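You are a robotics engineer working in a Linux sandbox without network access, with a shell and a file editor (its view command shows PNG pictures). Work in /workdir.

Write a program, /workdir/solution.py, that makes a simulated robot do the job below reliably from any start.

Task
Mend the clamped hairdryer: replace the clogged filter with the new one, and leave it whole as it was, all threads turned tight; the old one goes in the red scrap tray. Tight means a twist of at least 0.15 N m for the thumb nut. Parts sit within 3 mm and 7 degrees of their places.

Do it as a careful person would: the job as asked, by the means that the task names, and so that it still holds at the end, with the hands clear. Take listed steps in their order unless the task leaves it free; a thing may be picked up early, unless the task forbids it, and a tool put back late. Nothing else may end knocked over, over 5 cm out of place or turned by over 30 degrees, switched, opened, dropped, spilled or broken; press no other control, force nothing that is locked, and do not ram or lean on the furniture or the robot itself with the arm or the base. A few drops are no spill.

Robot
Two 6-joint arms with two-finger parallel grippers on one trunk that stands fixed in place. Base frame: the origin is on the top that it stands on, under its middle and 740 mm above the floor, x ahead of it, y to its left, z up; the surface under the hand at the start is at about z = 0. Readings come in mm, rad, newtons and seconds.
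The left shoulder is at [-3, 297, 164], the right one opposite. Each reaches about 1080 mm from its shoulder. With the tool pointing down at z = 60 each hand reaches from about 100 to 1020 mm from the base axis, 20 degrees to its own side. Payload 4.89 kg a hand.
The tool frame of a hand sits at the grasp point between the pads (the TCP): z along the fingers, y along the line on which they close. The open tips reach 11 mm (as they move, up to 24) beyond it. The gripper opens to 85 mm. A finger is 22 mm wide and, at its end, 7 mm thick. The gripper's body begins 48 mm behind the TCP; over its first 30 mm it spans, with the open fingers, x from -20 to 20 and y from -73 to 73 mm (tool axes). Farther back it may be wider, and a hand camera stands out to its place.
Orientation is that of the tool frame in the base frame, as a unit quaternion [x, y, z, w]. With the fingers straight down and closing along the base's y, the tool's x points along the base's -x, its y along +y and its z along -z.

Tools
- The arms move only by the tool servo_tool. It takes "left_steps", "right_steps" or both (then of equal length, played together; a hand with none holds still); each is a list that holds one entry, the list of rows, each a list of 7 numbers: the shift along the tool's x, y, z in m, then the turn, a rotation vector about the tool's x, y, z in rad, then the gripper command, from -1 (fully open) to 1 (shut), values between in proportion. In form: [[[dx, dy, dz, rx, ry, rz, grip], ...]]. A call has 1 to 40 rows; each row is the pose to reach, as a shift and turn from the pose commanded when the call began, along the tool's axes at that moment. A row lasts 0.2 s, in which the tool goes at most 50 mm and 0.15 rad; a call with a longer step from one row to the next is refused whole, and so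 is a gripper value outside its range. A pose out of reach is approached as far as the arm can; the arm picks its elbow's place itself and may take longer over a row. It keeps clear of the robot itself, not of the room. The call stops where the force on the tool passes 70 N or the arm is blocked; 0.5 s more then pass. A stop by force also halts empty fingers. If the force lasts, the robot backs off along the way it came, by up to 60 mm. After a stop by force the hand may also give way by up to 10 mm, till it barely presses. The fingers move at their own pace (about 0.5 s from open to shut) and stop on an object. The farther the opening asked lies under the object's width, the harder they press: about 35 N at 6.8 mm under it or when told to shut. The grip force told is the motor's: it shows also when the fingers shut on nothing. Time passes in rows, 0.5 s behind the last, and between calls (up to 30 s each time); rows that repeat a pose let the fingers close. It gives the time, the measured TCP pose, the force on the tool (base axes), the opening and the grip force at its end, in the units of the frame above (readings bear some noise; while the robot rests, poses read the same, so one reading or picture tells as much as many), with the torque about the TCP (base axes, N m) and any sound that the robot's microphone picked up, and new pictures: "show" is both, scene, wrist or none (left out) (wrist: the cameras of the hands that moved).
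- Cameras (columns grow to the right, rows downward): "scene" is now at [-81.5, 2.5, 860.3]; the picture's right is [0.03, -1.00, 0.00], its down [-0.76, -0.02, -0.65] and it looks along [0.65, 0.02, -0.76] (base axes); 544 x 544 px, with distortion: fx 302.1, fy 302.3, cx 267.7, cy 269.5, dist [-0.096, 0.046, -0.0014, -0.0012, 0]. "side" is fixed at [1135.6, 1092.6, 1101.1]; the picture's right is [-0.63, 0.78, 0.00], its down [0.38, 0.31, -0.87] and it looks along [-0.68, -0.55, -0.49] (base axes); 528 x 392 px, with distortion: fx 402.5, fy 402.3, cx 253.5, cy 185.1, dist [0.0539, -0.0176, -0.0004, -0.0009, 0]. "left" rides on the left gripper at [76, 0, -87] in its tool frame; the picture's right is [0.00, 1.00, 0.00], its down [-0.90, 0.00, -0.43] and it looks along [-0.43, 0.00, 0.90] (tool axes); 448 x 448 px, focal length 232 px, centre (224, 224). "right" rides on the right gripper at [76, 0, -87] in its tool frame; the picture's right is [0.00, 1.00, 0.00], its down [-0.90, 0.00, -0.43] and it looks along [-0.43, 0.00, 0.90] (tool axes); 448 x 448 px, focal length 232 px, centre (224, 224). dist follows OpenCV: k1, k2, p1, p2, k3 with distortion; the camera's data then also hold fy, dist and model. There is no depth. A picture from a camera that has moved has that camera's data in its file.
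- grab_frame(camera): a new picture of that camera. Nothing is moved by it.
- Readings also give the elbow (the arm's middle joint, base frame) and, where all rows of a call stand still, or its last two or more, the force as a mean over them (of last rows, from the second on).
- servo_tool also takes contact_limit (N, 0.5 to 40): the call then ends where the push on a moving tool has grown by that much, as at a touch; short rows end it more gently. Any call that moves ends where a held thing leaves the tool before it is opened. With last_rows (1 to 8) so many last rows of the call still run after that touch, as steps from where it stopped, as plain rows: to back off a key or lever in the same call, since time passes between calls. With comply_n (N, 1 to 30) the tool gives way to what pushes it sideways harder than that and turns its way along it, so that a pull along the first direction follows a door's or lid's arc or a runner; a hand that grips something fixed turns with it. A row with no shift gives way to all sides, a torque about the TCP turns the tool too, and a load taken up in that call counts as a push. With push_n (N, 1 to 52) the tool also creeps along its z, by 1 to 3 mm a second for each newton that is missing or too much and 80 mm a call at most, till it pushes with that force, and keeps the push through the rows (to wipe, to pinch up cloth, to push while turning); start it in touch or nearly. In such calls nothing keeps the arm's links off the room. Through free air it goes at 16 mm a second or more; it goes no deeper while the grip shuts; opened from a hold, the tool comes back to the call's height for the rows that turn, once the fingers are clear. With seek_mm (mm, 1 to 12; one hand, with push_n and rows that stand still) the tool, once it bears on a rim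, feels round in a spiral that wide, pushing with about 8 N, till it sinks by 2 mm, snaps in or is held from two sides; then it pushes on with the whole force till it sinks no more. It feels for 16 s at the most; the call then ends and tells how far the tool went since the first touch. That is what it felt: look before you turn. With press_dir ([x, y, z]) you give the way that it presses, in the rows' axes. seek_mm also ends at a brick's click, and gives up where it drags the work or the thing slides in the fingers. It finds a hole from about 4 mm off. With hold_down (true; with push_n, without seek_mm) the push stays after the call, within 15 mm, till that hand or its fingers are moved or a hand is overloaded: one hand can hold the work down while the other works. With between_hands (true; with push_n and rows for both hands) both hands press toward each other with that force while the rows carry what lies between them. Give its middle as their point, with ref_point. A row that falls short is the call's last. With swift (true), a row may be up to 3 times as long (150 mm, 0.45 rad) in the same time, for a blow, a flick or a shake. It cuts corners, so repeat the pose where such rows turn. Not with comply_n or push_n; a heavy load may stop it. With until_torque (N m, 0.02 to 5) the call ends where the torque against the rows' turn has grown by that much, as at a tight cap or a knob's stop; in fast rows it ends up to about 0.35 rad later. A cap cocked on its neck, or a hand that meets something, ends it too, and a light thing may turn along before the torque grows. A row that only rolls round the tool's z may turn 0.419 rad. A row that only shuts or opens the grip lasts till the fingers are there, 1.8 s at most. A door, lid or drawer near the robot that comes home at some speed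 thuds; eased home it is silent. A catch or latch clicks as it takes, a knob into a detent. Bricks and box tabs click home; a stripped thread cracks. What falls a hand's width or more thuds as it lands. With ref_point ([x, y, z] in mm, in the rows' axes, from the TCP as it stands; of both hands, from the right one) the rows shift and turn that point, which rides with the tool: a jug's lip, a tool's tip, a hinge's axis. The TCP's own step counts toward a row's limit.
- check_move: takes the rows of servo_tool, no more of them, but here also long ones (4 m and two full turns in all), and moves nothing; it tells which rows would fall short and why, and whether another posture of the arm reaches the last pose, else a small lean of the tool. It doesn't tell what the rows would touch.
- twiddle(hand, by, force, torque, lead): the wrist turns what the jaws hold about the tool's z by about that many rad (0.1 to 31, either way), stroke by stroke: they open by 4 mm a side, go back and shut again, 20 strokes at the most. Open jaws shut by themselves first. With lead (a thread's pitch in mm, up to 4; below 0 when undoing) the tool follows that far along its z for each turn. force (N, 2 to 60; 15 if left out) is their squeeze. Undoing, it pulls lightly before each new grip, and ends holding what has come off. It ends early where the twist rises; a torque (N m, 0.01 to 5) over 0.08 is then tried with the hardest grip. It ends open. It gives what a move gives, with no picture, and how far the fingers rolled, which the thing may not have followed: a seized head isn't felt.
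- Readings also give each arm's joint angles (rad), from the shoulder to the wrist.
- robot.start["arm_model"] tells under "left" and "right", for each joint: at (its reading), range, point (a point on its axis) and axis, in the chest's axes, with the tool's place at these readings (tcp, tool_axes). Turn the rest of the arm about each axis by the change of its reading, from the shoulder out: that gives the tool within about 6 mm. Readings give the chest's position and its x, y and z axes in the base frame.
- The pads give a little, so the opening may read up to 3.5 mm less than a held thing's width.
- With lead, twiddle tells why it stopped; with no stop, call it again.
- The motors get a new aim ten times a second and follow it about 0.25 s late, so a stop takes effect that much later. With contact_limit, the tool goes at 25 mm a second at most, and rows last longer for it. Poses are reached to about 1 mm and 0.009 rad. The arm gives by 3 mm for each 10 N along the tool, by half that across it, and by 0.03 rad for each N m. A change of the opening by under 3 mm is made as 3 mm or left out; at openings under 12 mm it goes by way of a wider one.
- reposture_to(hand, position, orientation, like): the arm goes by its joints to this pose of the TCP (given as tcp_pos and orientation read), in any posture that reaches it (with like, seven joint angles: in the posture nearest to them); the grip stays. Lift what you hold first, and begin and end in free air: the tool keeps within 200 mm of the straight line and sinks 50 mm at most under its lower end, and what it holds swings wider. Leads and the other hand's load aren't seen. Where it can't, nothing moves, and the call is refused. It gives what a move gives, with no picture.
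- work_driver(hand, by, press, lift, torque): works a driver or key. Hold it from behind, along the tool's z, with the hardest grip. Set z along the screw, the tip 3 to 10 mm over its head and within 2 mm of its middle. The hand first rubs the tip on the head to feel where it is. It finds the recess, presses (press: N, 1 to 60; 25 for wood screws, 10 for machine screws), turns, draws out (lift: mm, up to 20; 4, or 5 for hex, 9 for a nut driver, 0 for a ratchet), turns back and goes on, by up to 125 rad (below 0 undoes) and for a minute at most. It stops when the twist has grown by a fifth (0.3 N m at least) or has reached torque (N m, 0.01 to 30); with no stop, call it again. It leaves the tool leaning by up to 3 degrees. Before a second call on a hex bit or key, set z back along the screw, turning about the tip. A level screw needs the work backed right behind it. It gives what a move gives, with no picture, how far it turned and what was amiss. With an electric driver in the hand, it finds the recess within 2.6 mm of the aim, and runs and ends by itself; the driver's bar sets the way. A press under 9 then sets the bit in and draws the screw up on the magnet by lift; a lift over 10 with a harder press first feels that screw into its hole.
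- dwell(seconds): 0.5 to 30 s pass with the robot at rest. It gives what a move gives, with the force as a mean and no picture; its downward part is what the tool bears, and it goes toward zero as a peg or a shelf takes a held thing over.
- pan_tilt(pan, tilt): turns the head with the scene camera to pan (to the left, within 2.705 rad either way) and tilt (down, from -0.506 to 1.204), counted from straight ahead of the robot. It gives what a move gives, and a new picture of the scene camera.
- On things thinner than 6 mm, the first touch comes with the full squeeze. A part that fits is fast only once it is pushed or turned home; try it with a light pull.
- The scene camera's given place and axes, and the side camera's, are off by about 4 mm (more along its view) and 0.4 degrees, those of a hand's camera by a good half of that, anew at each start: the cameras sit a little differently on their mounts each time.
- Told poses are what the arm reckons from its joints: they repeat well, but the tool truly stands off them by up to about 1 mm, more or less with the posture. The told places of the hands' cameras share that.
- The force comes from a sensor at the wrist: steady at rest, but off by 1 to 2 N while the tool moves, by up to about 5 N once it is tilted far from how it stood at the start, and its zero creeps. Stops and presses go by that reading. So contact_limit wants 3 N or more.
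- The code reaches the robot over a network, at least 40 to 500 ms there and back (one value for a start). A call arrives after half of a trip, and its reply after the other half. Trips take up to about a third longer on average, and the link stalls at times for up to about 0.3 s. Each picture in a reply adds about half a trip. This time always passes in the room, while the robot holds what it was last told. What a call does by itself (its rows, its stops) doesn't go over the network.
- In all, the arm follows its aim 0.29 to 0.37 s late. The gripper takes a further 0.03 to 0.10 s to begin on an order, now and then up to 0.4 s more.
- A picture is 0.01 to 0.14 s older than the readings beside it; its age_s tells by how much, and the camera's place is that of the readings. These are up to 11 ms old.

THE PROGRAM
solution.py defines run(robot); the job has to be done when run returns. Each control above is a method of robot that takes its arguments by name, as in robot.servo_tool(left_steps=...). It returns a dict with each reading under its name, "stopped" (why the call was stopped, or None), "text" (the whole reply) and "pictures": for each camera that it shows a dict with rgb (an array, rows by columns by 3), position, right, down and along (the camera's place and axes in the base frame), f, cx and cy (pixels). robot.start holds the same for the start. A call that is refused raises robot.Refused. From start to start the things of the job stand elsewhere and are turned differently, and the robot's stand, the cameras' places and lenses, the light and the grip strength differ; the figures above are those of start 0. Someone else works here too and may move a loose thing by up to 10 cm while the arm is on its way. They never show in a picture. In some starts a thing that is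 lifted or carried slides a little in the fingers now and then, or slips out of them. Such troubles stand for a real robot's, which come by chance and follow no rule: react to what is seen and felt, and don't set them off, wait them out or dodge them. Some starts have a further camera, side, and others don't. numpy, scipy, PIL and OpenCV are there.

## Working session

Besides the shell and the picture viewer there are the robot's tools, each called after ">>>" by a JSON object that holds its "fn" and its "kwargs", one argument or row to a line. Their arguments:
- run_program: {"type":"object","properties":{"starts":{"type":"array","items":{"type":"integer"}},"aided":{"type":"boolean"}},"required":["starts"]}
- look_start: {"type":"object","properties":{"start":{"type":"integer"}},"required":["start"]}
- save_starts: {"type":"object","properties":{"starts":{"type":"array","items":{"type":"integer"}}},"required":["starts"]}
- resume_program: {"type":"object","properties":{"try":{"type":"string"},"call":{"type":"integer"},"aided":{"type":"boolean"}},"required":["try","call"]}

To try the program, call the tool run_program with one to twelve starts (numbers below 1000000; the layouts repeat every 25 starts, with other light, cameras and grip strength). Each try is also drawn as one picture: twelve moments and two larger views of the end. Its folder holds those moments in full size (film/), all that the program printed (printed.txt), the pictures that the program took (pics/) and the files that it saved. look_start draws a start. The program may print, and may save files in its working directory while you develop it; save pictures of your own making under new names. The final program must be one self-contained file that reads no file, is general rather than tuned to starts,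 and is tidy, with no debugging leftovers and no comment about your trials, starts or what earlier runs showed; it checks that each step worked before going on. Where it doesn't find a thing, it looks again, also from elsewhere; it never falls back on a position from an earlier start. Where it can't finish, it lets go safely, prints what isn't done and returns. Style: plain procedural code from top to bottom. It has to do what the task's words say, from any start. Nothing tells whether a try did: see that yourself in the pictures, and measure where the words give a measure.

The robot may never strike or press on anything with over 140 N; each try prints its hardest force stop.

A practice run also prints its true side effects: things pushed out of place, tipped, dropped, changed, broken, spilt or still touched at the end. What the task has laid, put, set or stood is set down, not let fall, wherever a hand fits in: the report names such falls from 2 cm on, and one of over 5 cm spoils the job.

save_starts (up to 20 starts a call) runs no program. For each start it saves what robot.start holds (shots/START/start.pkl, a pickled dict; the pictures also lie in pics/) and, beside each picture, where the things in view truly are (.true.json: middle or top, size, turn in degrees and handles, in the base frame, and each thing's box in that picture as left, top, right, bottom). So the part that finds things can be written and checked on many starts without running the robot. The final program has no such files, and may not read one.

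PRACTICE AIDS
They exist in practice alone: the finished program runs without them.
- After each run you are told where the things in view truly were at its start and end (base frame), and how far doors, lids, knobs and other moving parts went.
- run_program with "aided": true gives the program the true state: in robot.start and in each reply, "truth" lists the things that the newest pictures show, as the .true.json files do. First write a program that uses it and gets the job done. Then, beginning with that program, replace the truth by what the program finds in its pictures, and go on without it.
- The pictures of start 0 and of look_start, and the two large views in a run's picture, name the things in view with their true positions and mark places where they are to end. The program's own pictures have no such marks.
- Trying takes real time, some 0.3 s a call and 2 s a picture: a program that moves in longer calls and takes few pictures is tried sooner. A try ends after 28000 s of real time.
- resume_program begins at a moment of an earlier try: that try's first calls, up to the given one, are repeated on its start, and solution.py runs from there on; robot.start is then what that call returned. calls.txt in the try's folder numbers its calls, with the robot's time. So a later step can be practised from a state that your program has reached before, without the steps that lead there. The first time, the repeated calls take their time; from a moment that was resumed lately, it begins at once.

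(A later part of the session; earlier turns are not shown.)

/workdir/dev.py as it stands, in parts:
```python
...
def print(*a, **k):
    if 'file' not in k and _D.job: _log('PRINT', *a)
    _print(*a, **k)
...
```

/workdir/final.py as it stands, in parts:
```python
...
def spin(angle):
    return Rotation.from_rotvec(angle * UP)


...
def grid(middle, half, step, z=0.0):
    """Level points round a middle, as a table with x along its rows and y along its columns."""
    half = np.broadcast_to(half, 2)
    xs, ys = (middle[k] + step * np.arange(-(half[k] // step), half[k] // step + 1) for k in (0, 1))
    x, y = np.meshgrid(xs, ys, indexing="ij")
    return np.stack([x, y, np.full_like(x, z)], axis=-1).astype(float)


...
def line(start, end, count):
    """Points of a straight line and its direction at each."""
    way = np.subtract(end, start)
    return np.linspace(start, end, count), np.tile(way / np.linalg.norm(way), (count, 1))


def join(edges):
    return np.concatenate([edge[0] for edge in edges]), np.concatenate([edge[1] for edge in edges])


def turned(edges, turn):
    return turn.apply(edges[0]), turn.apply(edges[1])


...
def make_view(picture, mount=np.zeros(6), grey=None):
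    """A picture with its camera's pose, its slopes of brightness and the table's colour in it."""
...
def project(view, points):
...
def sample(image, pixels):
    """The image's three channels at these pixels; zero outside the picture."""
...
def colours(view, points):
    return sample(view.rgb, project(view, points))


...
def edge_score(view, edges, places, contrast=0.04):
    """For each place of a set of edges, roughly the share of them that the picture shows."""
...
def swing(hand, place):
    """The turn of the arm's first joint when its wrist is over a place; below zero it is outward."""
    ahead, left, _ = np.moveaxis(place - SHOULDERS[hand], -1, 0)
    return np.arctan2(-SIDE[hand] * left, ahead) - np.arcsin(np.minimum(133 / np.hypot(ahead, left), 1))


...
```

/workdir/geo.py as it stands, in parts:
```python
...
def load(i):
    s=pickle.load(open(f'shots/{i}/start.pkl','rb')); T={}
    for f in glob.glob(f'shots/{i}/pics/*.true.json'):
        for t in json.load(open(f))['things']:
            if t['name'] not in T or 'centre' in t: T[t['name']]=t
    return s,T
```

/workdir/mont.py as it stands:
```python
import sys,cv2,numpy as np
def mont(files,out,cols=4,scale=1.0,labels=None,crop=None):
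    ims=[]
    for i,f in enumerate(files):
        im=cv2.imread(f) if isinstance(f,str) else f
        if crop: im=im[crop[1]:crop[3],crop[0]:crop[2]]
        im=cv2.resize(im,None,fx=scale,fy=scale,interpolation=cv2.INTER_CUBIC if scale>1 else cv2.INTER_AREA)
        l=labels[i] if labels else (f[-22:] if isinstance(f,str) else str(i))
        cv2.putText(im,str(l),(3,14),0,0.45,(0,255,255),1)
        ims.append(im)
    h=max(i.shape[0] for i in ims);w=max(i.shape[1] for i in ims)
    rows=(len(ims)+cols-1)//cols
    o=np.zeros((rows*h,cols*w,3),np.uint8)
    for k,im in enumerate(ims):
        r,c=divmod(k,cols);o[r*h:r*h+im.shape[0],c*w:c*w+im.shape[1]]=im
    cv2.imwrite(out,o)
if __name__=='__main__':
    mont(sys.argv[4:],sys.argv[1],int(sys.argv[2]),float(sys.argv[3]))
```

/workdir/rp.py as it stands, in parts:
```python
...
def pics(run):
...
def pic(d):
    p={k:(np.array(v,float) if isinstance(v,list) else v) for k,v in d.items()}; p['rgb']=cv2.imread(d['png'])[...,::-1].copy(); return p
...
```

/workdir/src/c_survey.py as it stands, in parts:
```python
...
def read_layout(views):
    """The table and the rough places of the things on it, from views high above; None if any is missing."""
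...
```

>>> {"fn": "run_program", "kwargs": {
  "starts": [26,27,28,29,49,50,51,52,53,54,55,56]
}}

```text
start 26: the program ran to its end; ended at 869 s after 359 calls; force stops 0; side effects: none; picture: runs/030_start26/film.png
truly, at the start (base frame, mm): clamped hairdryer middle [584.0, -142.0, 95.0], turned 65.0 degrees; new filter middle [505.0, -346.0, 12.0], turned -20.0 degrees; lint screen middle [580.0, -179.0, 172.0], turned 65.0 degrees; intake cover middle [580.0, -179.0, 167.0], turned 65.0 degrees; thumb nut middle [580.0, -179.0, 189.0], turned 65.0 degrees; red scrap tray top [545.0, 151.0, 5.0], turned 79.0 degrees; spares tray middle [508.0, -390.0, 6.0], turned 70.0 degrees; dryer leaflet middle [226.0, -67.0, 133.0], turned 99.0 degrees; red scrap tray middle [545.0, 151.0, 11.0], turned 79.0 degrees
truly, at the end (base frame, mm): clamped hairdryer middle [584.0, -142.0, 95.0], turned 65.0 degrees; new filter middle [580.0, -179.0, 160.0], turned -78.0 degrees; lint screen middle [580.0, -179.0, 172.0], turned 65.0 degrees; intake cover middle [579.0, -180.0, 167.0], turned 65.0 degrees; thumb nut middle [580.0, -179.0, 189.0], turned 94.0 degrees; clogged filter middle [545.0, 154.0, 12.0], turned 65.0 degrees; red scrap tray top [545.0, 151.0, 5.0], turned 79.0 degrees; spares tray middle [508.0, -390.0, 6.0], turned 70.0 degrees; red scrap tray middle [545.0, 151.0, 11.0], turned 79.0 degrees
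The hairdryer is mended.

start 27: the program ran to its end; ended at 866 s after 357 calls; force stops 0; side effects: none; picture: runs/030_start27/film.png
truly, at the start (base frame, mm): clamped hairdryer middle [565.0, 48.0, 95.0], turned 50.0 degrees; new filter middle [551.0, -260.0, 12.0], turned -75.0 degrees; lint screen middle [551.0, 13.0, 172.0], turned 50.0 degrees; intake cover middle [551.0, 13.0, 167.0], turned 50.0 degrees; thumb nut middle [551.0, 13.0, 189.0], turned 50.0 degrees; red scrap tray top [478.0, 299.0, 5.0], turned 99.0 degrees; red scrap tray middle [478.0, 299.0, 11.0], turned 99.0 degrees; dryer leaflet middle [210.0, 2.0, 133.0], turned 101.0 degrees
truly, at the end (base frame, mm): clamped hairdryer middle [564.0, 47.0, 95.0], turned 50.0 degrees; lint screen middle [551.0, 12.0, 172.0], turned 47.0 degrees; intake cover middle [551.0, 12.0, 167.0], turned 51.0 degrees; thumb nut middle [551.0, 13.0, 189.0], turned 95.0 degrees; clogged filter middle [475.0, 299.0, 12.0], turned 45.0 degrees; red scrap tray top [478.0, 299.0, 5.0], turned 99.0 degrees; spares tray middle [547.0, -301.0, 6.0], turned 94.0 degrees; red scrap tray middle [478.0, 299.0, 11.0], turned 99.0 degrees
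truly, parts that move: pink aftercare box inner wall turns from 90 (shut) to 0 (open) degrees: 0 at the start, 0 to 0 on the way, 0 at the end
The hairdryer is mended.

start 28: the program ran to its end; ended at 1034 s after 389 calls; force stops 0; side effects: none; picture: runs/030_start28/film.png
truly, at the start (base frame, mm): clamped hairdryer middle [420.0, 84.0, 95.0], turned 77.0 degrees; new filter middle [467.0, -148.0, 12.0], turned -102.0 degrees; lint screen middle [424.0, 47.0, 172.0], turned 77.0 degrees; intake cover middle [424.0, 47.0, 167.0], turned 77.0 degrees; thumb nut middle [424.0, 47.0, 189.0], turned 77.0 degrees; red scrap tray top [478.0, 348.0, 5.0], turned 69.0 degrees; spares tray middle [492.0, -147.0, 6.0], turned 69.0 degrees; red scrap tray middle [478.0, 348.0, 11.0], turned 69.0 degrees
truly, at the end (base frame, mm): clamped hairdryer middle [421.0, 83.0, 95.0], turned 77.0 degrees; new filter middle [424.0, 47.0, 160.0], turned -105.0 degrees; intake cover middle [424.0, 47.0, 167.0], turned 78.0 degrees; thumb nut middle [424.0, 46.0, 189.0], turned -102.0 degrees; clogged filter middle [477.0, 350.0, 12.0], turned 75.0 degrees; red scrap tray top [478.0, 348.0, 5.0], turned 69.0 degrees; red scrap tray middle [478.0, 348.0, 11.0], turned 69.0 degrees; spares tray middle [492.0, -147.0, 6.0], turned 69.0 degrees; dryer leaflet middle [216.0, 87.0, 133.0], turned 93.0 degrees
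The lint screen: it is no longer where it was seen.
The hairdryer is mended.

start 29: the simulator could not run this start; take another

start 49: the program ran to its end; ended at 906 s after 385 calls; force stops 0; side effects: none; picture: runs/030_start49/film.png
truly, at the start (base frame, mm): clamped hairdryer middle [463.0, 33.0, 95.0], turned 107.0 degrees; new filter middle [538.0, -272.0, 12.0], turned -152.0 degrees; lint screen middle [485.0, 3.0, 172.0], turned 107.0 degrees; intake cover middle [485.0, 3.0, 167.0], turned 107.0 degrees; thumb nut middle [485.0, 3.0, 189.0], turned 107.0 degrees; red scrap tray top [542.0, 260.0, 5.0], turned 81.0 degrees; red scrap tray middle [542.0, 260.0, 11.0], turned 81.0 degrees; spares tray middle [570.0, -297.0, 6.0], turned 71.0 degrees
truly, at the end (base frame, mm): clamped hairdryer middle [464.0, 32.0, 95.0], turned 107.0 degrees; new filter middle [486.0, 2.0, 160.0], turned -151.0 degrees; lint screen middle [485.0, 2.0, 172.0], turned 123.0 degrees; intake cover middle [485.0, 3.0, 167.0], turned 106.0 degrees; thumb nut middle [486.0, 2.0, 189.0], turned 88.0 degrees; clogged filter middle [540.0, 261.0, 12.0], turned 106.0 degrees; red scrap tray top [542.0, 260.0, 5.0], turned 81.0 degrees; red scrap tray middle [542.0, 260.0, 11.0], turned 81.0 degrees; spares tray middle [570.0, -297.0, 6.0], turned 71.0 degrees
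truly, parts that move: pink aftercare box lid flap turns from 90 (shut) to 0 (open) degrees: 0 at the start, 0 to 0 on the way, 0 at the end; pink aftercare box lid turns from 90 (shut) to 0 (open) degrees: 0 at the start, 0 to 0 on the way, 0 at the end
The hairdryer is mended.

start 50: the program ran to its end; ended at 900 s after 374 calls; force stops 0; side effects: none; picture: runs/030_start50/film.png
truly, at the start (base frame, mm): clamped hairdryer middle [579.0, -33.0, 95.0], turned 31.0 degrees; new filter middle [588.0, -280.0, 12.0], turned -76.0 degrees; lint screen middle [555.0, -61.0, 172.0], turned 31.0 degrees; intake cover middle [555.0, -61.0, 167.0], turned 31.0 degrees; thumb nut middle [555.0, -61.0, 189.0], turned 31.0 degrees; red scrap tray top [614.0, 231.0, 5.0], turned 67.0 degrees; red scrap tray middle [614.0, 231.0, 11.0], turned 67.0 degrees; spares tray middle [563.0, -272.0, 6.0], turned 102.0 degrees; dryer leaflet middle [311.0, -6.0, 133.0], turned 91.0 degrees
truly, at the end (base frame, mm): clamped hairdryer middle [578.0, -33.0, 95.0], turned 30.0 degrees; new filter middle [555.0, -61.0, 160.0], turned -74.0 degrees; lint screen middle [554.0, -61.0, 172.0], turned 31.0 degrees; intake cover middle [554.0, -62.0, 167.0], turned 31.0 degrees; thumb nut middle [554.0, -61.0, 189.0], turned 80.0 degrees; clogged filter middle [613.0, 233.0, 12.0], turned 30.0 degrees; red scrap tray top [614.0, 231.0, 5.0], turned 67.0 degrees; spares tray middle [563.0, -272.0, 6.0], turned 102.0 degrees; red scrap tray middle [614.0, 231.0, 11.0], turned 67.0 degrees
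The hairdryer is mended.

start 51: the program ran to its end; ended at 944 s after 361 calls; force stops 0; side effects: none; picture: runs/030_start51/film.png
truly, at the start (base frame, mm): clamped hairdryer middle [584.0, -142.0, 95.0], turned 65.0 degrees; new filter middle [505.0, -346.0, 12.0], turned -20.0 degrees; lint screen middle [580.0, -179.0, 172.0], turned 65.0 degrees; intake cover middle [580.0, -179.0, 167.0], turned 65.0 degrees; thumb nut middle [580.0, -179.0, 189.0], turned 65.0 degrees; red scrap tray top [545.0, 151.0, 5.0], turned 79.0 degrees; spares tray middle [508.0, -390.0, 6.0], turned 70.0 degrees; red scrap tray middle [545.0, 151.0, 11.0], turned 79.0 degrees; dryer leaflet middle [226.0, -67.0, 133.0], turned 99.0 degrees
truly, at the end (base frame, mm): clamped hairdryer middle [584.0, -142.0, 95.0], turned 65.0 degrees; new filter middle [580.0, -179.0, 160.0], turned -75.0 degrees; lint screen middle [579.0, -178.0, 172.0], turned 66.0 degrees; intake cover middle [580.0, -179.0, 167.0], turned 64.0 degrees; thumb nut middle [580.0, -179.0, 189.0], turned 92.0 degrees; clogged filter middle [545.0, 153.0, 12.0], turned 66.0 degrees; red scrap tray top [545.0, 151.0, 5.0], turned 79.0 degrees; spares tray middle [508.0, -390.0, 6.0], turned 70.0 degrees; red scrap tray middle [545.0, 151.0, 11.0], turned 79.0 degrees
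The hairdryer is mended.

start 52: the program ran to its end; ended at 896 s after 384 calls; force stops 0; side effects: none; picture: runs/030_start52/film.png
truly, at the start (base frame, mm): clamped hairdryer middle [565.0, 48.0, 95.0], turned 50.0 degrees; new filter middle [551.0, -260.0, 12.0], turned -75.0 degrees; lint screen middle [551.0, 13.0, 172.0], turned 50.0 degrees; intake cover middle [551.0, 13.0, 167.0], turned 50.0 degrees; thumb nut middle [551.0, 13.0, 189.0], turned 50.0 degrees; red scrap tray top [478.0, 299.0, 5.0], turned 99.0 degrees; spares tray middle [547.0, -301.0, 6.0], turned 94.0 degrees; red scrap tray middle [478.0, 299.0, 11.0], turned 99.0 degrees
truly, at the end (base frame, mm): clamped hairdryer middle [564.0, 47.0, 95.0], turned 50.0 degrees; new filter middle [551.0, 13.0, 160.0], turned -141.0 degrees; lint screen middle [551.0, 12.0, 172.0], turned 45.0 degrees; intake cover middle [551.0, 13.0, 167.0], turned 50.0 degrees; thumb nut middle [551.0, 12.0, 189.0], turned 26.0 degrees; clogged filter middle [477.0, 299.0, 12.0], turned 48.0 degrees; red scrap tray top [478.0, 299.0, 5.0], turned 99.0 degrees; spares tray middle [547.0, -301.0, 6.0], turned 94.0 degrees; red scrap tray middle [478.0, 299.0, 11.0], turned 99.0 degrees
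truly, parts that move: pink aftercare box lid flap turns from 90 (shut) to 0 (open) degrees: 0 at the start, 0 to 0 on the way, 0 at the end; pink aftercare box lid turns from 90 (shut) to 0 (open) degrees: 0 at the start, 0 to 0 on the way, 0 at the end
The hairdryer is mended.

start 53: the program ran to its end; ended at 872 s after 376 calls; force stops 0; side effects: none; picture: runs/030_start53/film.png
truly, at the start (base frame, mm): clamped hairdryer middle [420.0, 84.0, 95.0], turned 77.0 degrees; new filter middle [467.0, -148.0, 12.0], turned -102.0 degrees; lint screen middle [424.0, 47.0, 172.0], turned 77.0 degrees; intake cover middle [424.0, 47.0, 167.0], turned 77.0 degrees; thumb nut middle [424.0, 47.0, 189.0], turned 77.0 degrees; red scrap tray top [478.0, 349.0, 5.0], turned 69.0 degrees; red scrap tray middle [478.0, 349.0, 11.0], turned 69.0 degrees; spares tray middle [492.0, -147.0, 6.0], turned 69.0 degrees; dryer leaflet middle [210.0, 84.0, 133.0], turned 95.0 degrees
truly, at the end (base frame, mm): clamped hairdryer middle [420.0, 83.0, 95.0], turned 77.0 degrees; new filter middle [424.0, 47.0, 160.0], turned -105.0 degrees; intake cover middle [424.0, 46.0, 167.0], turned 79.0 degrees; thumb nut middle [424.0, 46.0, 189.0], turned -96.0 degrees; clogged filter middle [476.0, 347.0, 12.0], turned 75.0 degrees; red scrap tray top [478.0, 349.0, 5.0], turned 69.0 degrees; red scrap tray middle [478.0, 349.0, 11.0], turned 69.0 degrees; spares tray middle [492.0, -147.0, 6.0], turned 69.0 degrees; dryer leaflet middle [215.0, 87.0, 133.0], turned 93.0 degrees
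The hairdryer is mended.

start 54: the simulator could not run this start; take another

start 55: the program ran to its end; ended at 895 s after 378 calls; force stops 0; side effects: none; picture: runs/030_start55/film.png
truly, at the start (base frame, mm): clamped hairdryer middle [613.0, 69.0, 95.0], turned 57.0 degrees; new filter middle [532.0, -276.0, 12.0], turned 73.0 degrees; lint screen middle [604.0, 33.0, 172.0], turned 57.0 degrees; intake cover middle [604.0, 33.0, 167.0], turned 57.0 degrees; thumb nut middle [604.0, 33.0, 189.0], turned 57.0 degrees; red scrap tray top [588.0, 277.0, 5.0], turned 91.0 degrees; spares tray middle [567.0, -285.0, 6.0], turned 91.0 degrees; red scrap tray middle [588.0, 277.0, 11.0], turned 91.0 degrees
truly, at the end (base frame, mm): clamped hairdryer middle [613.0, 68.0, 95.0], turned 57.0 degrees; new filter middle [604.0, 32.0, 160.0], turned 74.0 degrees; intake cover middle [603.0, 32.0, 167.0], turned 55.0 degrees; thumb nut middle [603.0, 32.0, 189.0], turned 36.0 degrees; clogged filter middle [588.0, 279.0, 12.0], turned 57.0 degrees; red scrap tray top [588.0, 277.0, 5.0], turned 91.0 degrees; red scrap tray middle [588.0, 277.0, 11.0], turned 91.0 degrees; spares tray middle [567.0, -285.0, 6.0], turned 91.0 degrees
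The hairdryer is mended.

start 56: the program ran to its end; ended at 870 s after 369 calls; force stops 0; side effects: none; picture: runs/030_start56/film.png
truly, at the start (base frame, mm): clamped hairdryer middle [504.0, -25.0, 95.0], turned 122.0 degrees; new filter middle [509.0, -329.0, 12.0], turned 140.0 degrees; lint screen middle [532.0, -49.0, 172.0], turned 122.0 degrees; intake cover middle [532.0, -49.0, 167.0], turned 122.0 degrees; thumb nut middle [532.0, -49.0, 189.0], turned 122.0 degrees; red scrap tray top [501.0, 200.0, 5.0], turned 88.0 degrees; dryer leaflet middle [224.0, -52.0, 133.0], turned 81.0 degrees
truly, at the end (base frame, mm): clamped hairdryer middle [505.0, -24.0, 95.0], turned 123.0 degrees; lint screen middle [534.0, -47.0, 172.0], turned 124.0 degrees; intake cover middle [534.0, -46.0, 167.0], turned 122.0 degrees; thumb nut middle [534.0, -47.0, 189.0], turned 1.0 degrees; clogged filter middle [499.0, 198.0, 12.0], turned 121.0 degrees; red scrap tray top [501.0, 200.0, 5.0], turned 88.0 degrees; spares tray middle [548.0, -309.0, 6.0], turned 92.0 degrees; red scrap tray middle [501.0, 200.0, 11.0], turned 88.0 degrees
truly, parts that move: pink aftercare box left side turns from 90 (shut) to 0 (open) degrees: -0 at the start, -0 to -0 on the way, -0 at the end; pink aftercare box inner wall turns from 90 (shut) to 0 (open) degrees: 0 at the start, 0 to 0 on the way, 0 at the end; pink aftercare box front wall turns from 90 (shut) to 0 (open) degrees: -0 at the start, -0 to -0 on the way, -0 at the end
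The hairdryer is mended.
```

View /workdir/runs/030_start53/film.png

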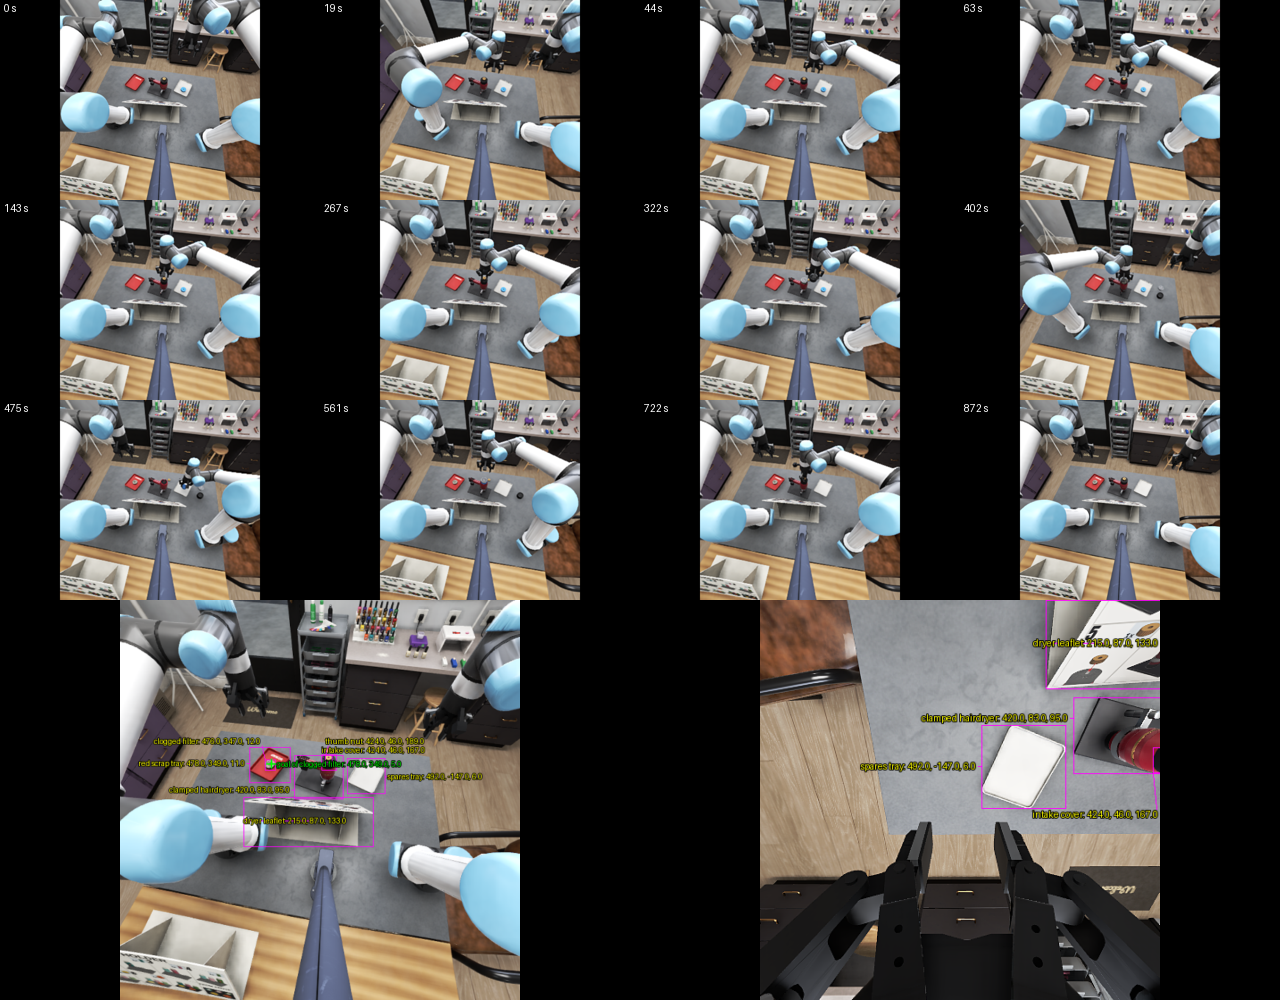

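```bash
cd /workdir; ls runs/030_start53 runs/030_start53/film; head -c 1500 runs/030_start53/calls.txt; cat rp.py; ls runs/030_start53/pics | head -5; ls runs/030_start53/pics | wc -l
```

```text
runs/030_start53:
calls.txt
film
film.png
pics
printed.txt
solution.py

runs/030_start53/film:
00_0s.png
01_19s.png
02_44s.png
03_63s.png
04_143s.png
05_267s.png
06_322s.png
07_402s.png
08_475s.png
09_561s.png
10_722s.png
11_872s.png
1 2.1 s servo_tool
2 4.1 s servo_tool
3 4.2 s grab_frame
4 4.4 s grab_frame
5 7.0 s servo_tool
6 9.2 s servo_tool
7 9.3 s grab_frame
8 10.7 s servo_tool
9 10.8 s grab_frame
10 14.0 s servo_tool
11 14.1 s grab_frame
12 17.4 s servo_tool
13 17.5 s grab_frame
14 18.9 s servo_tool
15 19.1 s grab_frame
16 22.3 s servo_tool
17 22.4 s grab_frame
18 25.7 s servo_tool
19 25.8 s grab_frame
20 26.9 s servo_tool
21 29.4 s servo_tool
22 29.5 s grab_frame
23 32.3 s servo_tool
24 34.8 s servo_tool
25 34.9 s grab_frame
26 36.1 s servo_tool
27 36.2 s grab_frame
28 39.4 s servo_tool
29 39.5 s grab_frame
30 42.8 s servo_tool
31 42.9 s grab_frame
32 44.4 s servo_tool
33 44.5 s grab_frame
34 47.7 s servo_tool
35 47.8 s grab_frame
36 51.1 s servo_tool
37 51.2 s grab_frame
38 52.2 s servo_tool
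39 54.0 s servo_tool
40 54.1 s grab_frame
41 57.6 s servo_tool
42 57.7 s grab_frame
43 59.2 s servo_tool
44 59.3 s grab_frame
45 60.6 s servo_tool
46 61.8 s servo_tool
47 62.8 s servo_tool
48 62.9 s grab_frame
49 64.0 s servo_tool
50 67.0 s servo_tool
51 67.9 s servo_tool
52 68.8 s servo_tool
53 69.8 s servo_tool
54 136.0 s twiddle
55 137.0 s servo_tool
56 141.3 s servo_tool
57 143.3 s servo_tool
58 143.4 s grab_frame
59 145.0 s servo_tool
60 145.1 s grab_frame
61 146.5 s servo_tool
62 147.8 s servo_tool
63 148.7 s servo_tool
64 148.8 s grab_frame
65 150.0 s servo_tool
66 152.7 s servo_tool
67 153.7 s servo_tool
68 154.6 s servo_tool
69 155.6 s servo_tool
70 224.3 s twiddle
71 225.3 s servo_tool
72 229.6 s se"""load the pictures of a clean run"""
import json,glob,os,re
from final import *
from mont import mont
np.set_printoptions(precision=1,suppress=True,linewidth=200)
def pics(run):
    out={}
    for f in sorted(glob.glob(f'runs/{run}/pics/*.json'),key=lambda f:int(os.path.basename(f).split('_')[0])):
        if '.true' in f: continue
        k,cam=os.path.basename(f)[:-5].split('_'); 
        if cam not in('left','right') or int(k)==0: continue
        d=json.load(open(f)); d=d.get('camera',d) if isinstance(d.get('camera'),dict) else d
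        d['png']=f[:-5]+'.png'; d['cam']=cam; out[int(k)]=d
    return out
def pic(d):
    p={k:(np.array(v,float) if isinstance(v,list) else v) for k,v in d.items()}; p['rgb']=cv2.imread(d['png'])[...,::-1].copy(); return p
def showk(run,ks,cols=4,scale=0.7,out='v/a.png'):
    P=pics(run); mont([cv2.imread(P[k]['png']) for k in ks],out,cols,scale,labels=['%d %s %s'%(k,P[k]['cam'][0],np.round(P[k]['position']).astype(int).tolist()) for k in ks])
000_left.json
000_left.png
000_right.json
000_right.png
000_scene.json
190
```

```bash
cd /workdir && cat > t29.py <<'E'
import cv2,glob,sys
from mont import mont
fs=sorted(glob.glob('runs/030_start53/film/*.png')); print(cv2.imread(fs[0]).shape)
ims=[]
for f in fs:
    im=cv2.imread(f); h=im.shape[0]; c=im[int(h*.44):int(h*.72),int(h*.2):int(h*.68)]; ims.append(cv2.resize(c,None,fx=460/c.shape[1],fy=460/c.shape[1],interpolation=cv2.INTER_CUBIC))
mont(ims,'v/a.png',3,1.0,labels=[f[-12:-4] for f in fs])
E
python t29.py
```

```text
(400, 640, 3)
```

View /workdir/v/a.png

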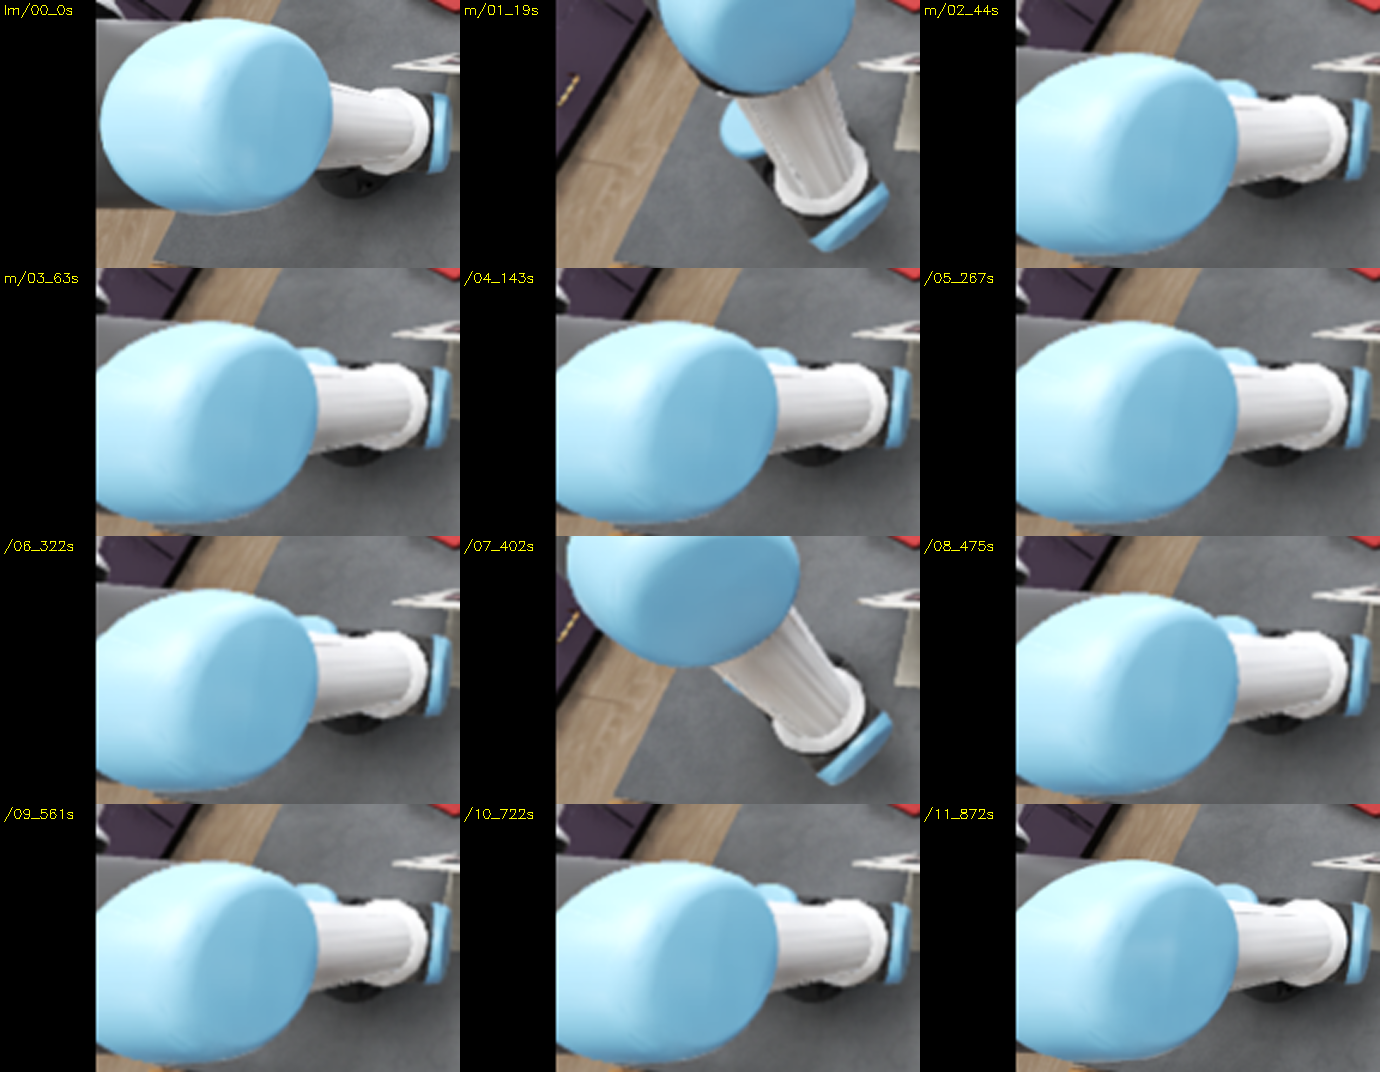

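```bash
cd /workdir && cat > t30.py <<'E'
from rp import *
run=sys.argv[1] if (sys:=__import__('sys')) else 0
P=pics(run); calls=[l.split() for l in open(f'runs/{run}/calls.txt')]; ts=[float(c[1]) for c in calls if c[3]=='grab_frame']
for t,(k,d) in zip(ts,sorted(P.items())):
    tcp=np.array(d['position'])+(76,0,-87)
    if t>380: print('%4.0f'%t,d['cam'][0],tcp.round().astype(int),'%.2f'%swing(d['cam'],tcp),end=' | ')
E
python t30.py 030_start53; python - <<'E'
import pickle
st=pickle.load(open('/workdir/shots/3/start.pkl','rb')); print(); print(st['arm_model']['left'])
E
```

```text
 381 r [ 520 -326  237] -0.09 |  383 r [ 594 -326  236] -0.07 |  387 l [424  46 239] 0.54 |  389 l [501  49 239] 0.47 |  392 l [533 348 238] -0.13 |  398 l [424  48 216] 0.54 |  405 l [423  47 176] 0.54 |  433 l [476 347 238] -0.15 |  435 l [552 346 238] -0.12 |  436 l [535 349 238] -0.13 |  441 r [ 470 -144  236] 0.32 |  442 r [ 543 -148  237] 0.27 |  446 r [478  48 237] 0.63 |  459 r [ 466 -146   67] 0.32 |  467 r [ 467 -146   28] 0.32 |  481 r [424  47 225] 0.68 |  497 r [424  47 237] 0.68 |  499 r [500  47 236] 0.61 |  502 r [ 518 -326  238] -0.09 |  503 r [ 594 -326  237] -0.07 |  508 r [479  49 235] 0.63 |  521 r [ 519 -327   61] -0.09 |  526 r [ 519 -326   21] -0.09 |  538 r [424  47 222] 0.68 |  550 r [425  47 237] 0.68 |  553 r [500  48 237] 0.61 |  556 r [ 421 -311  237] -0.07 |  558 r [ 499 -311  236] -0.06 |  561 r [481  48 235] 0.63 |  575 r [ 422 -311   68] -0.07 |  582 r [ 423 -311   29] -0.07 |  594 r [424  46 230] 0.68 |  612 r [425  47 237] 0.68 |  618 r [500  47 236] 0.61 |  619 r [564   6 237] 0.50 |  621 r [638   7 236] 0.45 |  624 r [479  49 236] 0.63 |  636 r [563   7  65] 0.50 |  644 r [564   6  24] 0.50 |  653 r [424  46 225] 0.68 |  727 r [424  48 236] 0.68 |  728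 r [503  47 237] 0.60 |  732 r [425  48 247] 0.68 |  806 r [424  47 236] 0.68 |  808 r [505  47 237] 0.60 |  812 r [424  47 247] 0.68 |  848 r [424  48 236] 0.68 |  849 r [499  47 237] 0.61 |  853 r [424  47 247] 0.68 |  866 l [475 346 239] -0.14 |  868 l [550 346 238] -0.12 |  869 l [535 348 238] -0.13 | 
{'at': [-0.07592, -0.19583, 0.00017, 1.48964, 1.29381, 1.57062, -0.07662], 'range': [[-2.96706, 2.96706], [-1.65806, 1.95477], [0.0, 0.0], [0.03491, 2.86234], [-1.15192, 4.76475], [-2.96706, 2.96706], [-3.05433, 3.05433]], 'point': [[60.0, 420.0, 0.0], [70.5, 282.4, 0.0], [70.5, 282.4, 0.0], [-21.9, 406.7, 416.9], [354.0, 435.3, 524.1], [363.7, 308.7, 524.1], [463.4, 316.3, 424.1]], 'axis': [[0.0, 0.0, -1.0], [-0.0759, 0.9971, 0.0], [0.0, 0.0, 0.0], [-0.0759, 0.9971, 0.0], [0.0759, -0.9971, 0.0], [0.9971, 0.0759, 0.0001], [-0.0001, 0.0001, 1.0]], 'slides': [False, False, False, False, False, False, False], 'tcp': [463.4, 316.3, 282.1], 'tool_axes': [[-1.0, 0.0007, -0.0001], [0.0007, 1.0, -0.0001], [0.0001, -0.0001, -1.0]]}
```

```bash
cd /workdir && cat > t31.py <<'E'
from rp import *
import sys
run=sys.argv[1]
P=pics(run); calls=[l.split() for l in open(f'runs/{run}/calls.txt')]; ts=[float(c[1]) for c in calls if c[3]=='grab_frame']
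ks=sorted(P); L=read_layout([make_view(pic(P[k])) for k in ks[:2]]); f=L.leaflet; print(f)
for t,k in zip(ts,ks):
    d=P[k]; eye=np.array(d['position'])
    if eye[0]<360 and abs(eye[1]-f.middle[1])<80 and 295<eye[2]<400:
        v=make_view(pic(d)); out=[]
        for y in (-110,110):
            e=turned(line((0,y-40,0),(0,y+40,0),20),spin(f.yaw)); xs=np.arange(-12,20,0.25)
            out.append(xs[edge_score(v,e,f.middle+np.outer(xs,[1,0,0]),0.3).argmax()])
        print('%4.0f'%t,d['cam'][0],out[0],out[1],end=' | ')
E
python t31.py 030_start53; echo; python t31.py 030_start28
```

```text
namespace(middle=array([310.,  90.,   0.]), yaw=np.float64(0.10000000000000053), score=np.float64(0.8844941258430481))
  11 l -5.75 -0.75 |   26 l -5.5 -0.5 |   36 r -3.5 1.25 |   51 r -3.5 1.25 |   58 r -3.25 1.25 |   63 r -3.5 1.0 |  143 r -3.5 1.25 |  149 r -3.25 1.5 |  232 r -3.5 1.25 |  237 r -3.25 1.25 |  299 r -3.5 1.25 |  309 r -3.5 1.0 |  345 r -3.5 1.0 |  350 r -3.5 1.25 |  387 l -5.25 -0.25 |  398 l -5.5 -0.5 |  481 r -1.25 -8.75 |  497 r -1.25 -8.75 |  538 r -1.25 -9.0 |  550 r -1.0 -8.5 |  594 r -1.0 -8.75 |  612 r -1.5 -9.0 |  653 r -1.25 -8.75 |  727 r -1.0 -8.5 |  732 r -1.25 -8.75 |  806 r -1.25 -9.0 |  812 r -1.0 -8.5 |  848 r -1.5 -9.0 |  853 r -1.25 -8.75 | 
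namespace(middle=array([304.,  96.,   0.]), yaw=np.float64(0.10000000000000053), score=np.float64(0.9822866916656494))
  13 l -4.5 -0.75 |   31 l -5.25 -1.5 |   44 r 1.0 -11.5 |   62 r 1.0 -12.0 |   70 r 0.75 -12.0 |   78 r 1.0 -12.0 |  163 r 0.75 -12.0 |  170 r 1.0 -12.0 |  256 r 1.0 -12.0 |  263 r 1.0 -12.0 |  332 r 0.75 -12.0 |  343 r 1.0 -12.0 |  385 r 1.0 -12.0 |  393 r 1.0 -12.0 |  436 l -5.0 -1.25 |  449 l -5.25 -1.75 |  546 r 3.75 -3.75 |  583 r 4.0 -3.25 |  663 r 3.75 -3.5 |  678 r 3.5 -3.75 |  730 r 3.75 -3.5 |  752 r 3.75 -3.25 |  800 r 3.75 -3.75 |  873 r 3.75 -3.5 |  880 r 3.75 -3.25 |  958 r 3.75 -3.5 |  965 r 3.75 -3.25 | 1000 r 3.75 -3.5 | 1007 r 3.75 -3.5 | 
```

```bash
cd /workdir && cat > t32.py <<'E'
from rp import *
import sys
run=sys.argv[1]
P=pics(run); calls=[l.split() for l in open(f'runs/{run}/calls.txt')]; ts=[float(c[1]) for c in calls if c[3]=='grab_frame']
ks=sorted(P); ims=[];labs=[]
places=grid((330,90),(60,250),1.0)
for t,k in zip(ts,ks):
    d=P[k]
    if (340<t<500 or t>860) and d['position'][0]<425 and d['position'][2]>200 and abs(d['position'][1])<360 and d['position'][1]>-200:
        c=colours(make_view(pic(d)),places).astype(np.uint8)[::-1,::-1,::-1].copy(); c[60+25,::4]=(0,255,0); ims.append(c); labs.append('%d %s'%(t,d['cam']))
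mont(ims,'v/a.png',2,1.3,labels=labs)
E
python t32.py 030_start53; awk '$2>396 && $2<484' runs/030_start53/calls.txt | tr '\n' ';'
```

```text
167 396.7 s servo_tool;168 397.6 s servo_tool;169 397.8 s grab_frame;170 398.9 s servo_tool;171 401.9 s servo_tool;172 402.8 s servo_tool;173 403.8 s servo_tool;174 404.7 s servo_tool;175 404.8 s grab_frame;176 409.9 s servo_tool;177 412.1 s dwell;178 414.6 s servo_tool;179 416.0 s servo_tool;180 418.0 s servo_tool;181 419.7 s servo_tool;182 420.9 s servo_tool;183 422.8 s servo_tool;184 426.9 s servo_tool;185 428.8 s servo_tool;186 430.4 s servo_tool;187 432.3 s servo_tool;188 433.3 s servo_tool;189 433.4 s grab_frame;190 434.7 s servo_tool;191 434.9 s grab_frame;192 436.0 s servo_tool;193 436.1 s grab_frame;194 438.9 s servo_tool;195 440.6 s servo_tool;196 440.7 s grab_frame;197 442.1 s servo_tool;198 442.2 s grab_frame;199 445.5 s servo_tool;200 445.6 s grab_frame;201 450.2 s servo_tool;202 457.4 s servo_tool;203 458.5 s servo_tool;204 458.6 s grab_frame;205 460.9 s servo_tool;206 463.9 s servo_tool;207 464.8 s servo_tool;208 465.8 s servo_tool;209 466.8 s servo_tool;210 466.9 s grab_frame;211 470.9 s servo_tool;212 473.0 s dwell;213 475.3 s servo_tool;214 476.8 s servo_tool;215 478.5 s servo_tool;216 479.9 s servo_tool;217 481.2 s servo_tool;218 481.4 s grab_frame;219 482.4 s servo_tool;220 483.4 s servo_tool;
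```

View /workdir/v/a.png

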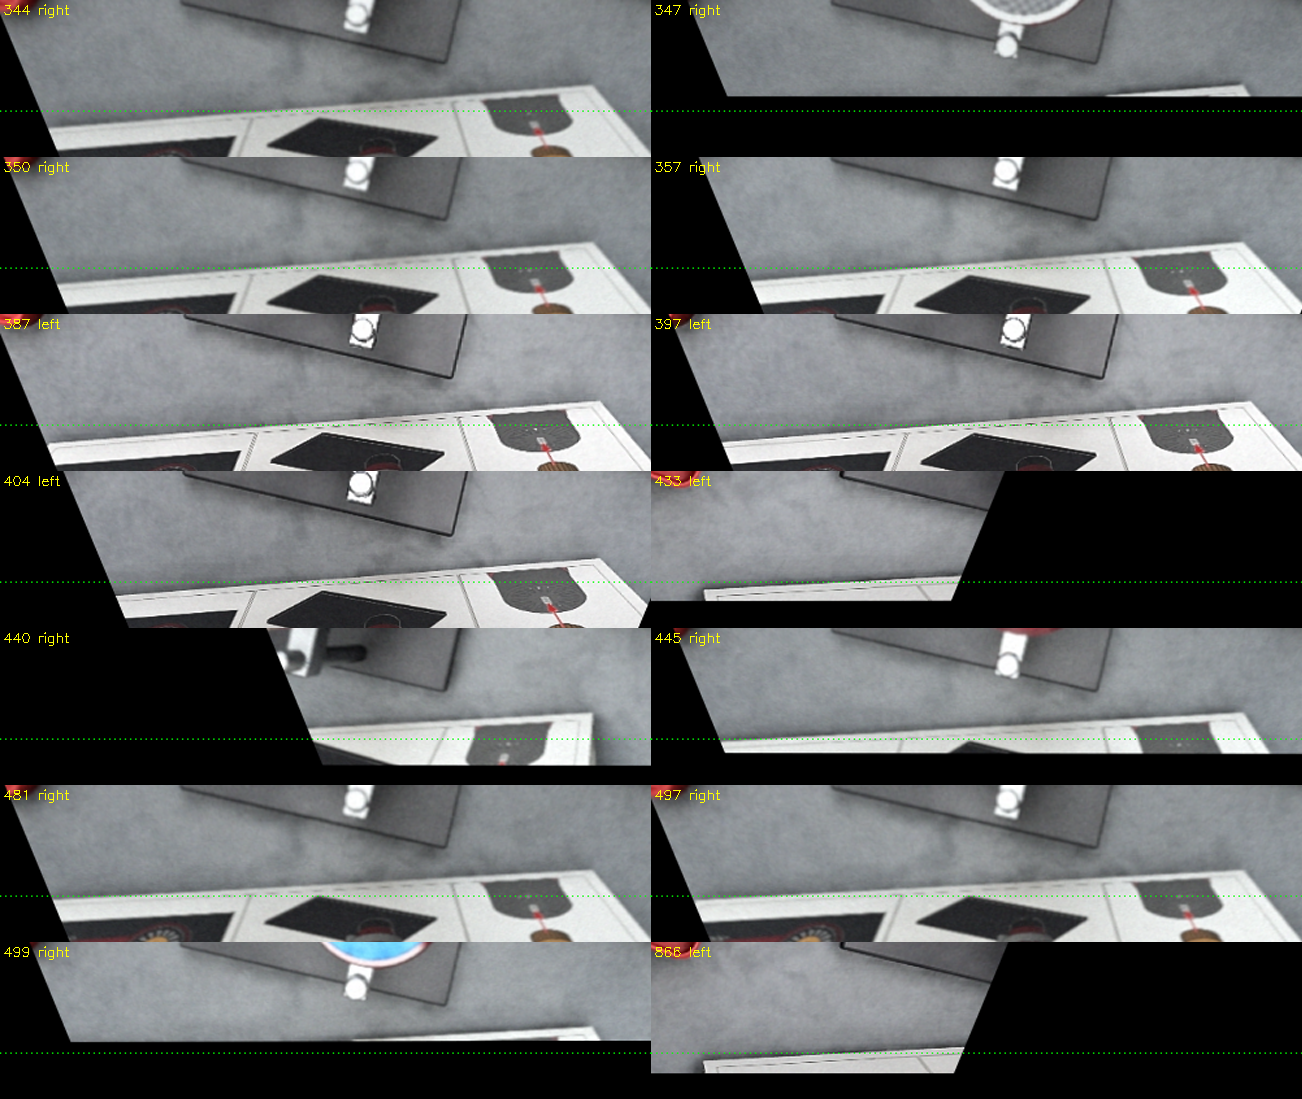

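```bash
cd /workdir && cat > t33.py <<'E'
"""leaflet shift over a clean run, from the film's first and last frames and from hand pictures"""
from rp import *
import sys,pickle,old_final as O
def foot(v,f):
    best=(-9,)
    s=np.arange(-200,201,8.); base=np.stack([0*s,s,0*s],1); L=np.log(cv2.GaussianBlur(v.rgb,(0,0),0.8)+8)
    for dy in np.arange(-0.25,0.251,0.01):
        pts=f.middle+spin(f.yaw+dy).apply(base)[None]+np.outer(np.arange(-25,60,1.),[1,0,0])[:,None]
        a,b=(sample(L,project(v,pts+(o,0,0))).mean(-1) for o in (-2.5,2.5)); far=sample(L,project(v,pts+(14,0,0))).mean(-1)
        ok=(a>2.5)&(b>2.5)&(project(v,pts)[...,1]<255); sc=(np.tanh((a-b)/0.15)*ok*(a-far>0.1)).sum(1)/len(s); k=sc.argmax()
        if sc[k]>best[0]: best=(sc[k],k-25,dy)
    return best
for run in sorted(sum([glob.glob(f'runs/{r}*') for r in sys.argv[1:]],[])):
    run=run[5:]; n=int(run[9:]); P=pics(run)
    if not P: continue
    f=O.read_layout(make_view(pickle.load(open(f'shots/{n%25}/start.pkl','rb'))['pictures']['scene'])).leaflet
    ks=[k for k in sorted(P) if P[k]['position'][0]-0.334*P[k]['position'][2]<f.middle[0]-15 and abs(P[k]['position'][1]-f.middle[1])<200 and P[k]['position'][2]>200]
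    if len(ks)<4: print(run,'few',len(ks)); continue
    print(run,n%25,' | '.join('%3d: %.2f dx %3.0f yaw %4.1f'%(k,*(lambda b:(b[0],b[1],np.degrees(b[2])))(foot(make_view(pic(P[k])),f))) for k in (ks[1],ks[-1])),'of',max(P))
E
python t33.py 023 030
```

```text
023_start37 12 271: 0.82 dx -21 yaw -1.1 | 2776: 0.85 dx  -9 yaw -2.9 of 2874
023_start38 few 3
023_start39 14 111: 0.49 dx  -5 yaw -1.7 | 329: 0.51 dx  -3 yaw -1.1 of 413
023_start40 15 146: 0.57 dx -15 yaw  2.3 | 288: 0.55 dx -14 yaw  1.7 of 405
023_start41 few 2
023_start42 few 0
023_start43 18   6: 1.00 dx -16 yaw -0.6 | 551: 1.00 dx -13 yaw -0.6 of 569
023_start44 19   4: 1.00 dx  -4 yaw -0.6 | 390: 0.98 dx  -5 yaw -0.6 of 406
023_start45 few 2
023_start46 few 2
023_start47 few 2
023_start48 few 0
030_start26 few 3
030_start27 few 3
030_start28 3   9: 1.00 dx -14 yaw  1.7 | 411: 1.00 dx  -3 yaw  0.0 of 427
030_start49 24  10: 0.96 dx -20 yaw  1.7 | 405: 0.49 dx -24 yaw  1.1 of 421
030_start50 0  10: 1.00 dx -10 yaw  1.1 | 392: 1.00 dx -11 yaw  1.1 of 408
030_start51 few 3
030_start52 few 3
030_start53 3   8: 1.00 dx  -9 yaw  1.7 | 398: 0.98 dx  -2 yaw  0.6 of 411
030_start55 few 3
030_start56 few 2
```

```bash
cd /workdir && cat > t34.py <<'E'
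import cv2,glob,sys,numpy as np
from mont import mont
ims=[];labs=[]
for r in sys.argv[1:]:
    fs=sorted(glob.glob(f'runs/{r}/film/*.png')); a,b=(cv2.imread(f,0) for f in (fs[0],fs[-1]))
    im=np.stack([a,a,b],-1); w=im.shape[1]; c=im[110:310,w//2-130:w//2+130]; ims.append(cv2.resize(c,None,fx=1.35,fy=1.35,interpolation=cv2.INTER_CUBIC)); labs.append(r+' L%d'%(int(r[9:])%25))
mont(ims,'v/a.png',4,1.0,labels=labs)
E
python t34.py 015_start35 015_start36 023_start38 023_start39 023_start40 023_start41 023_start42 023_start44 023_start45 023_start46 023_start48 030_start27
```

```text
Traceback (most recent call last):
  File "/workdir/t34.py", line 5, in <module>
    fs=sorted(glob.glob(f'runs/{r}/film/*.png')); a,b=(cv2.imread(f,0) for f in (fs[0],fs[-1]))
                                                                                 ~~^^^
IndexError: list index out of range
```

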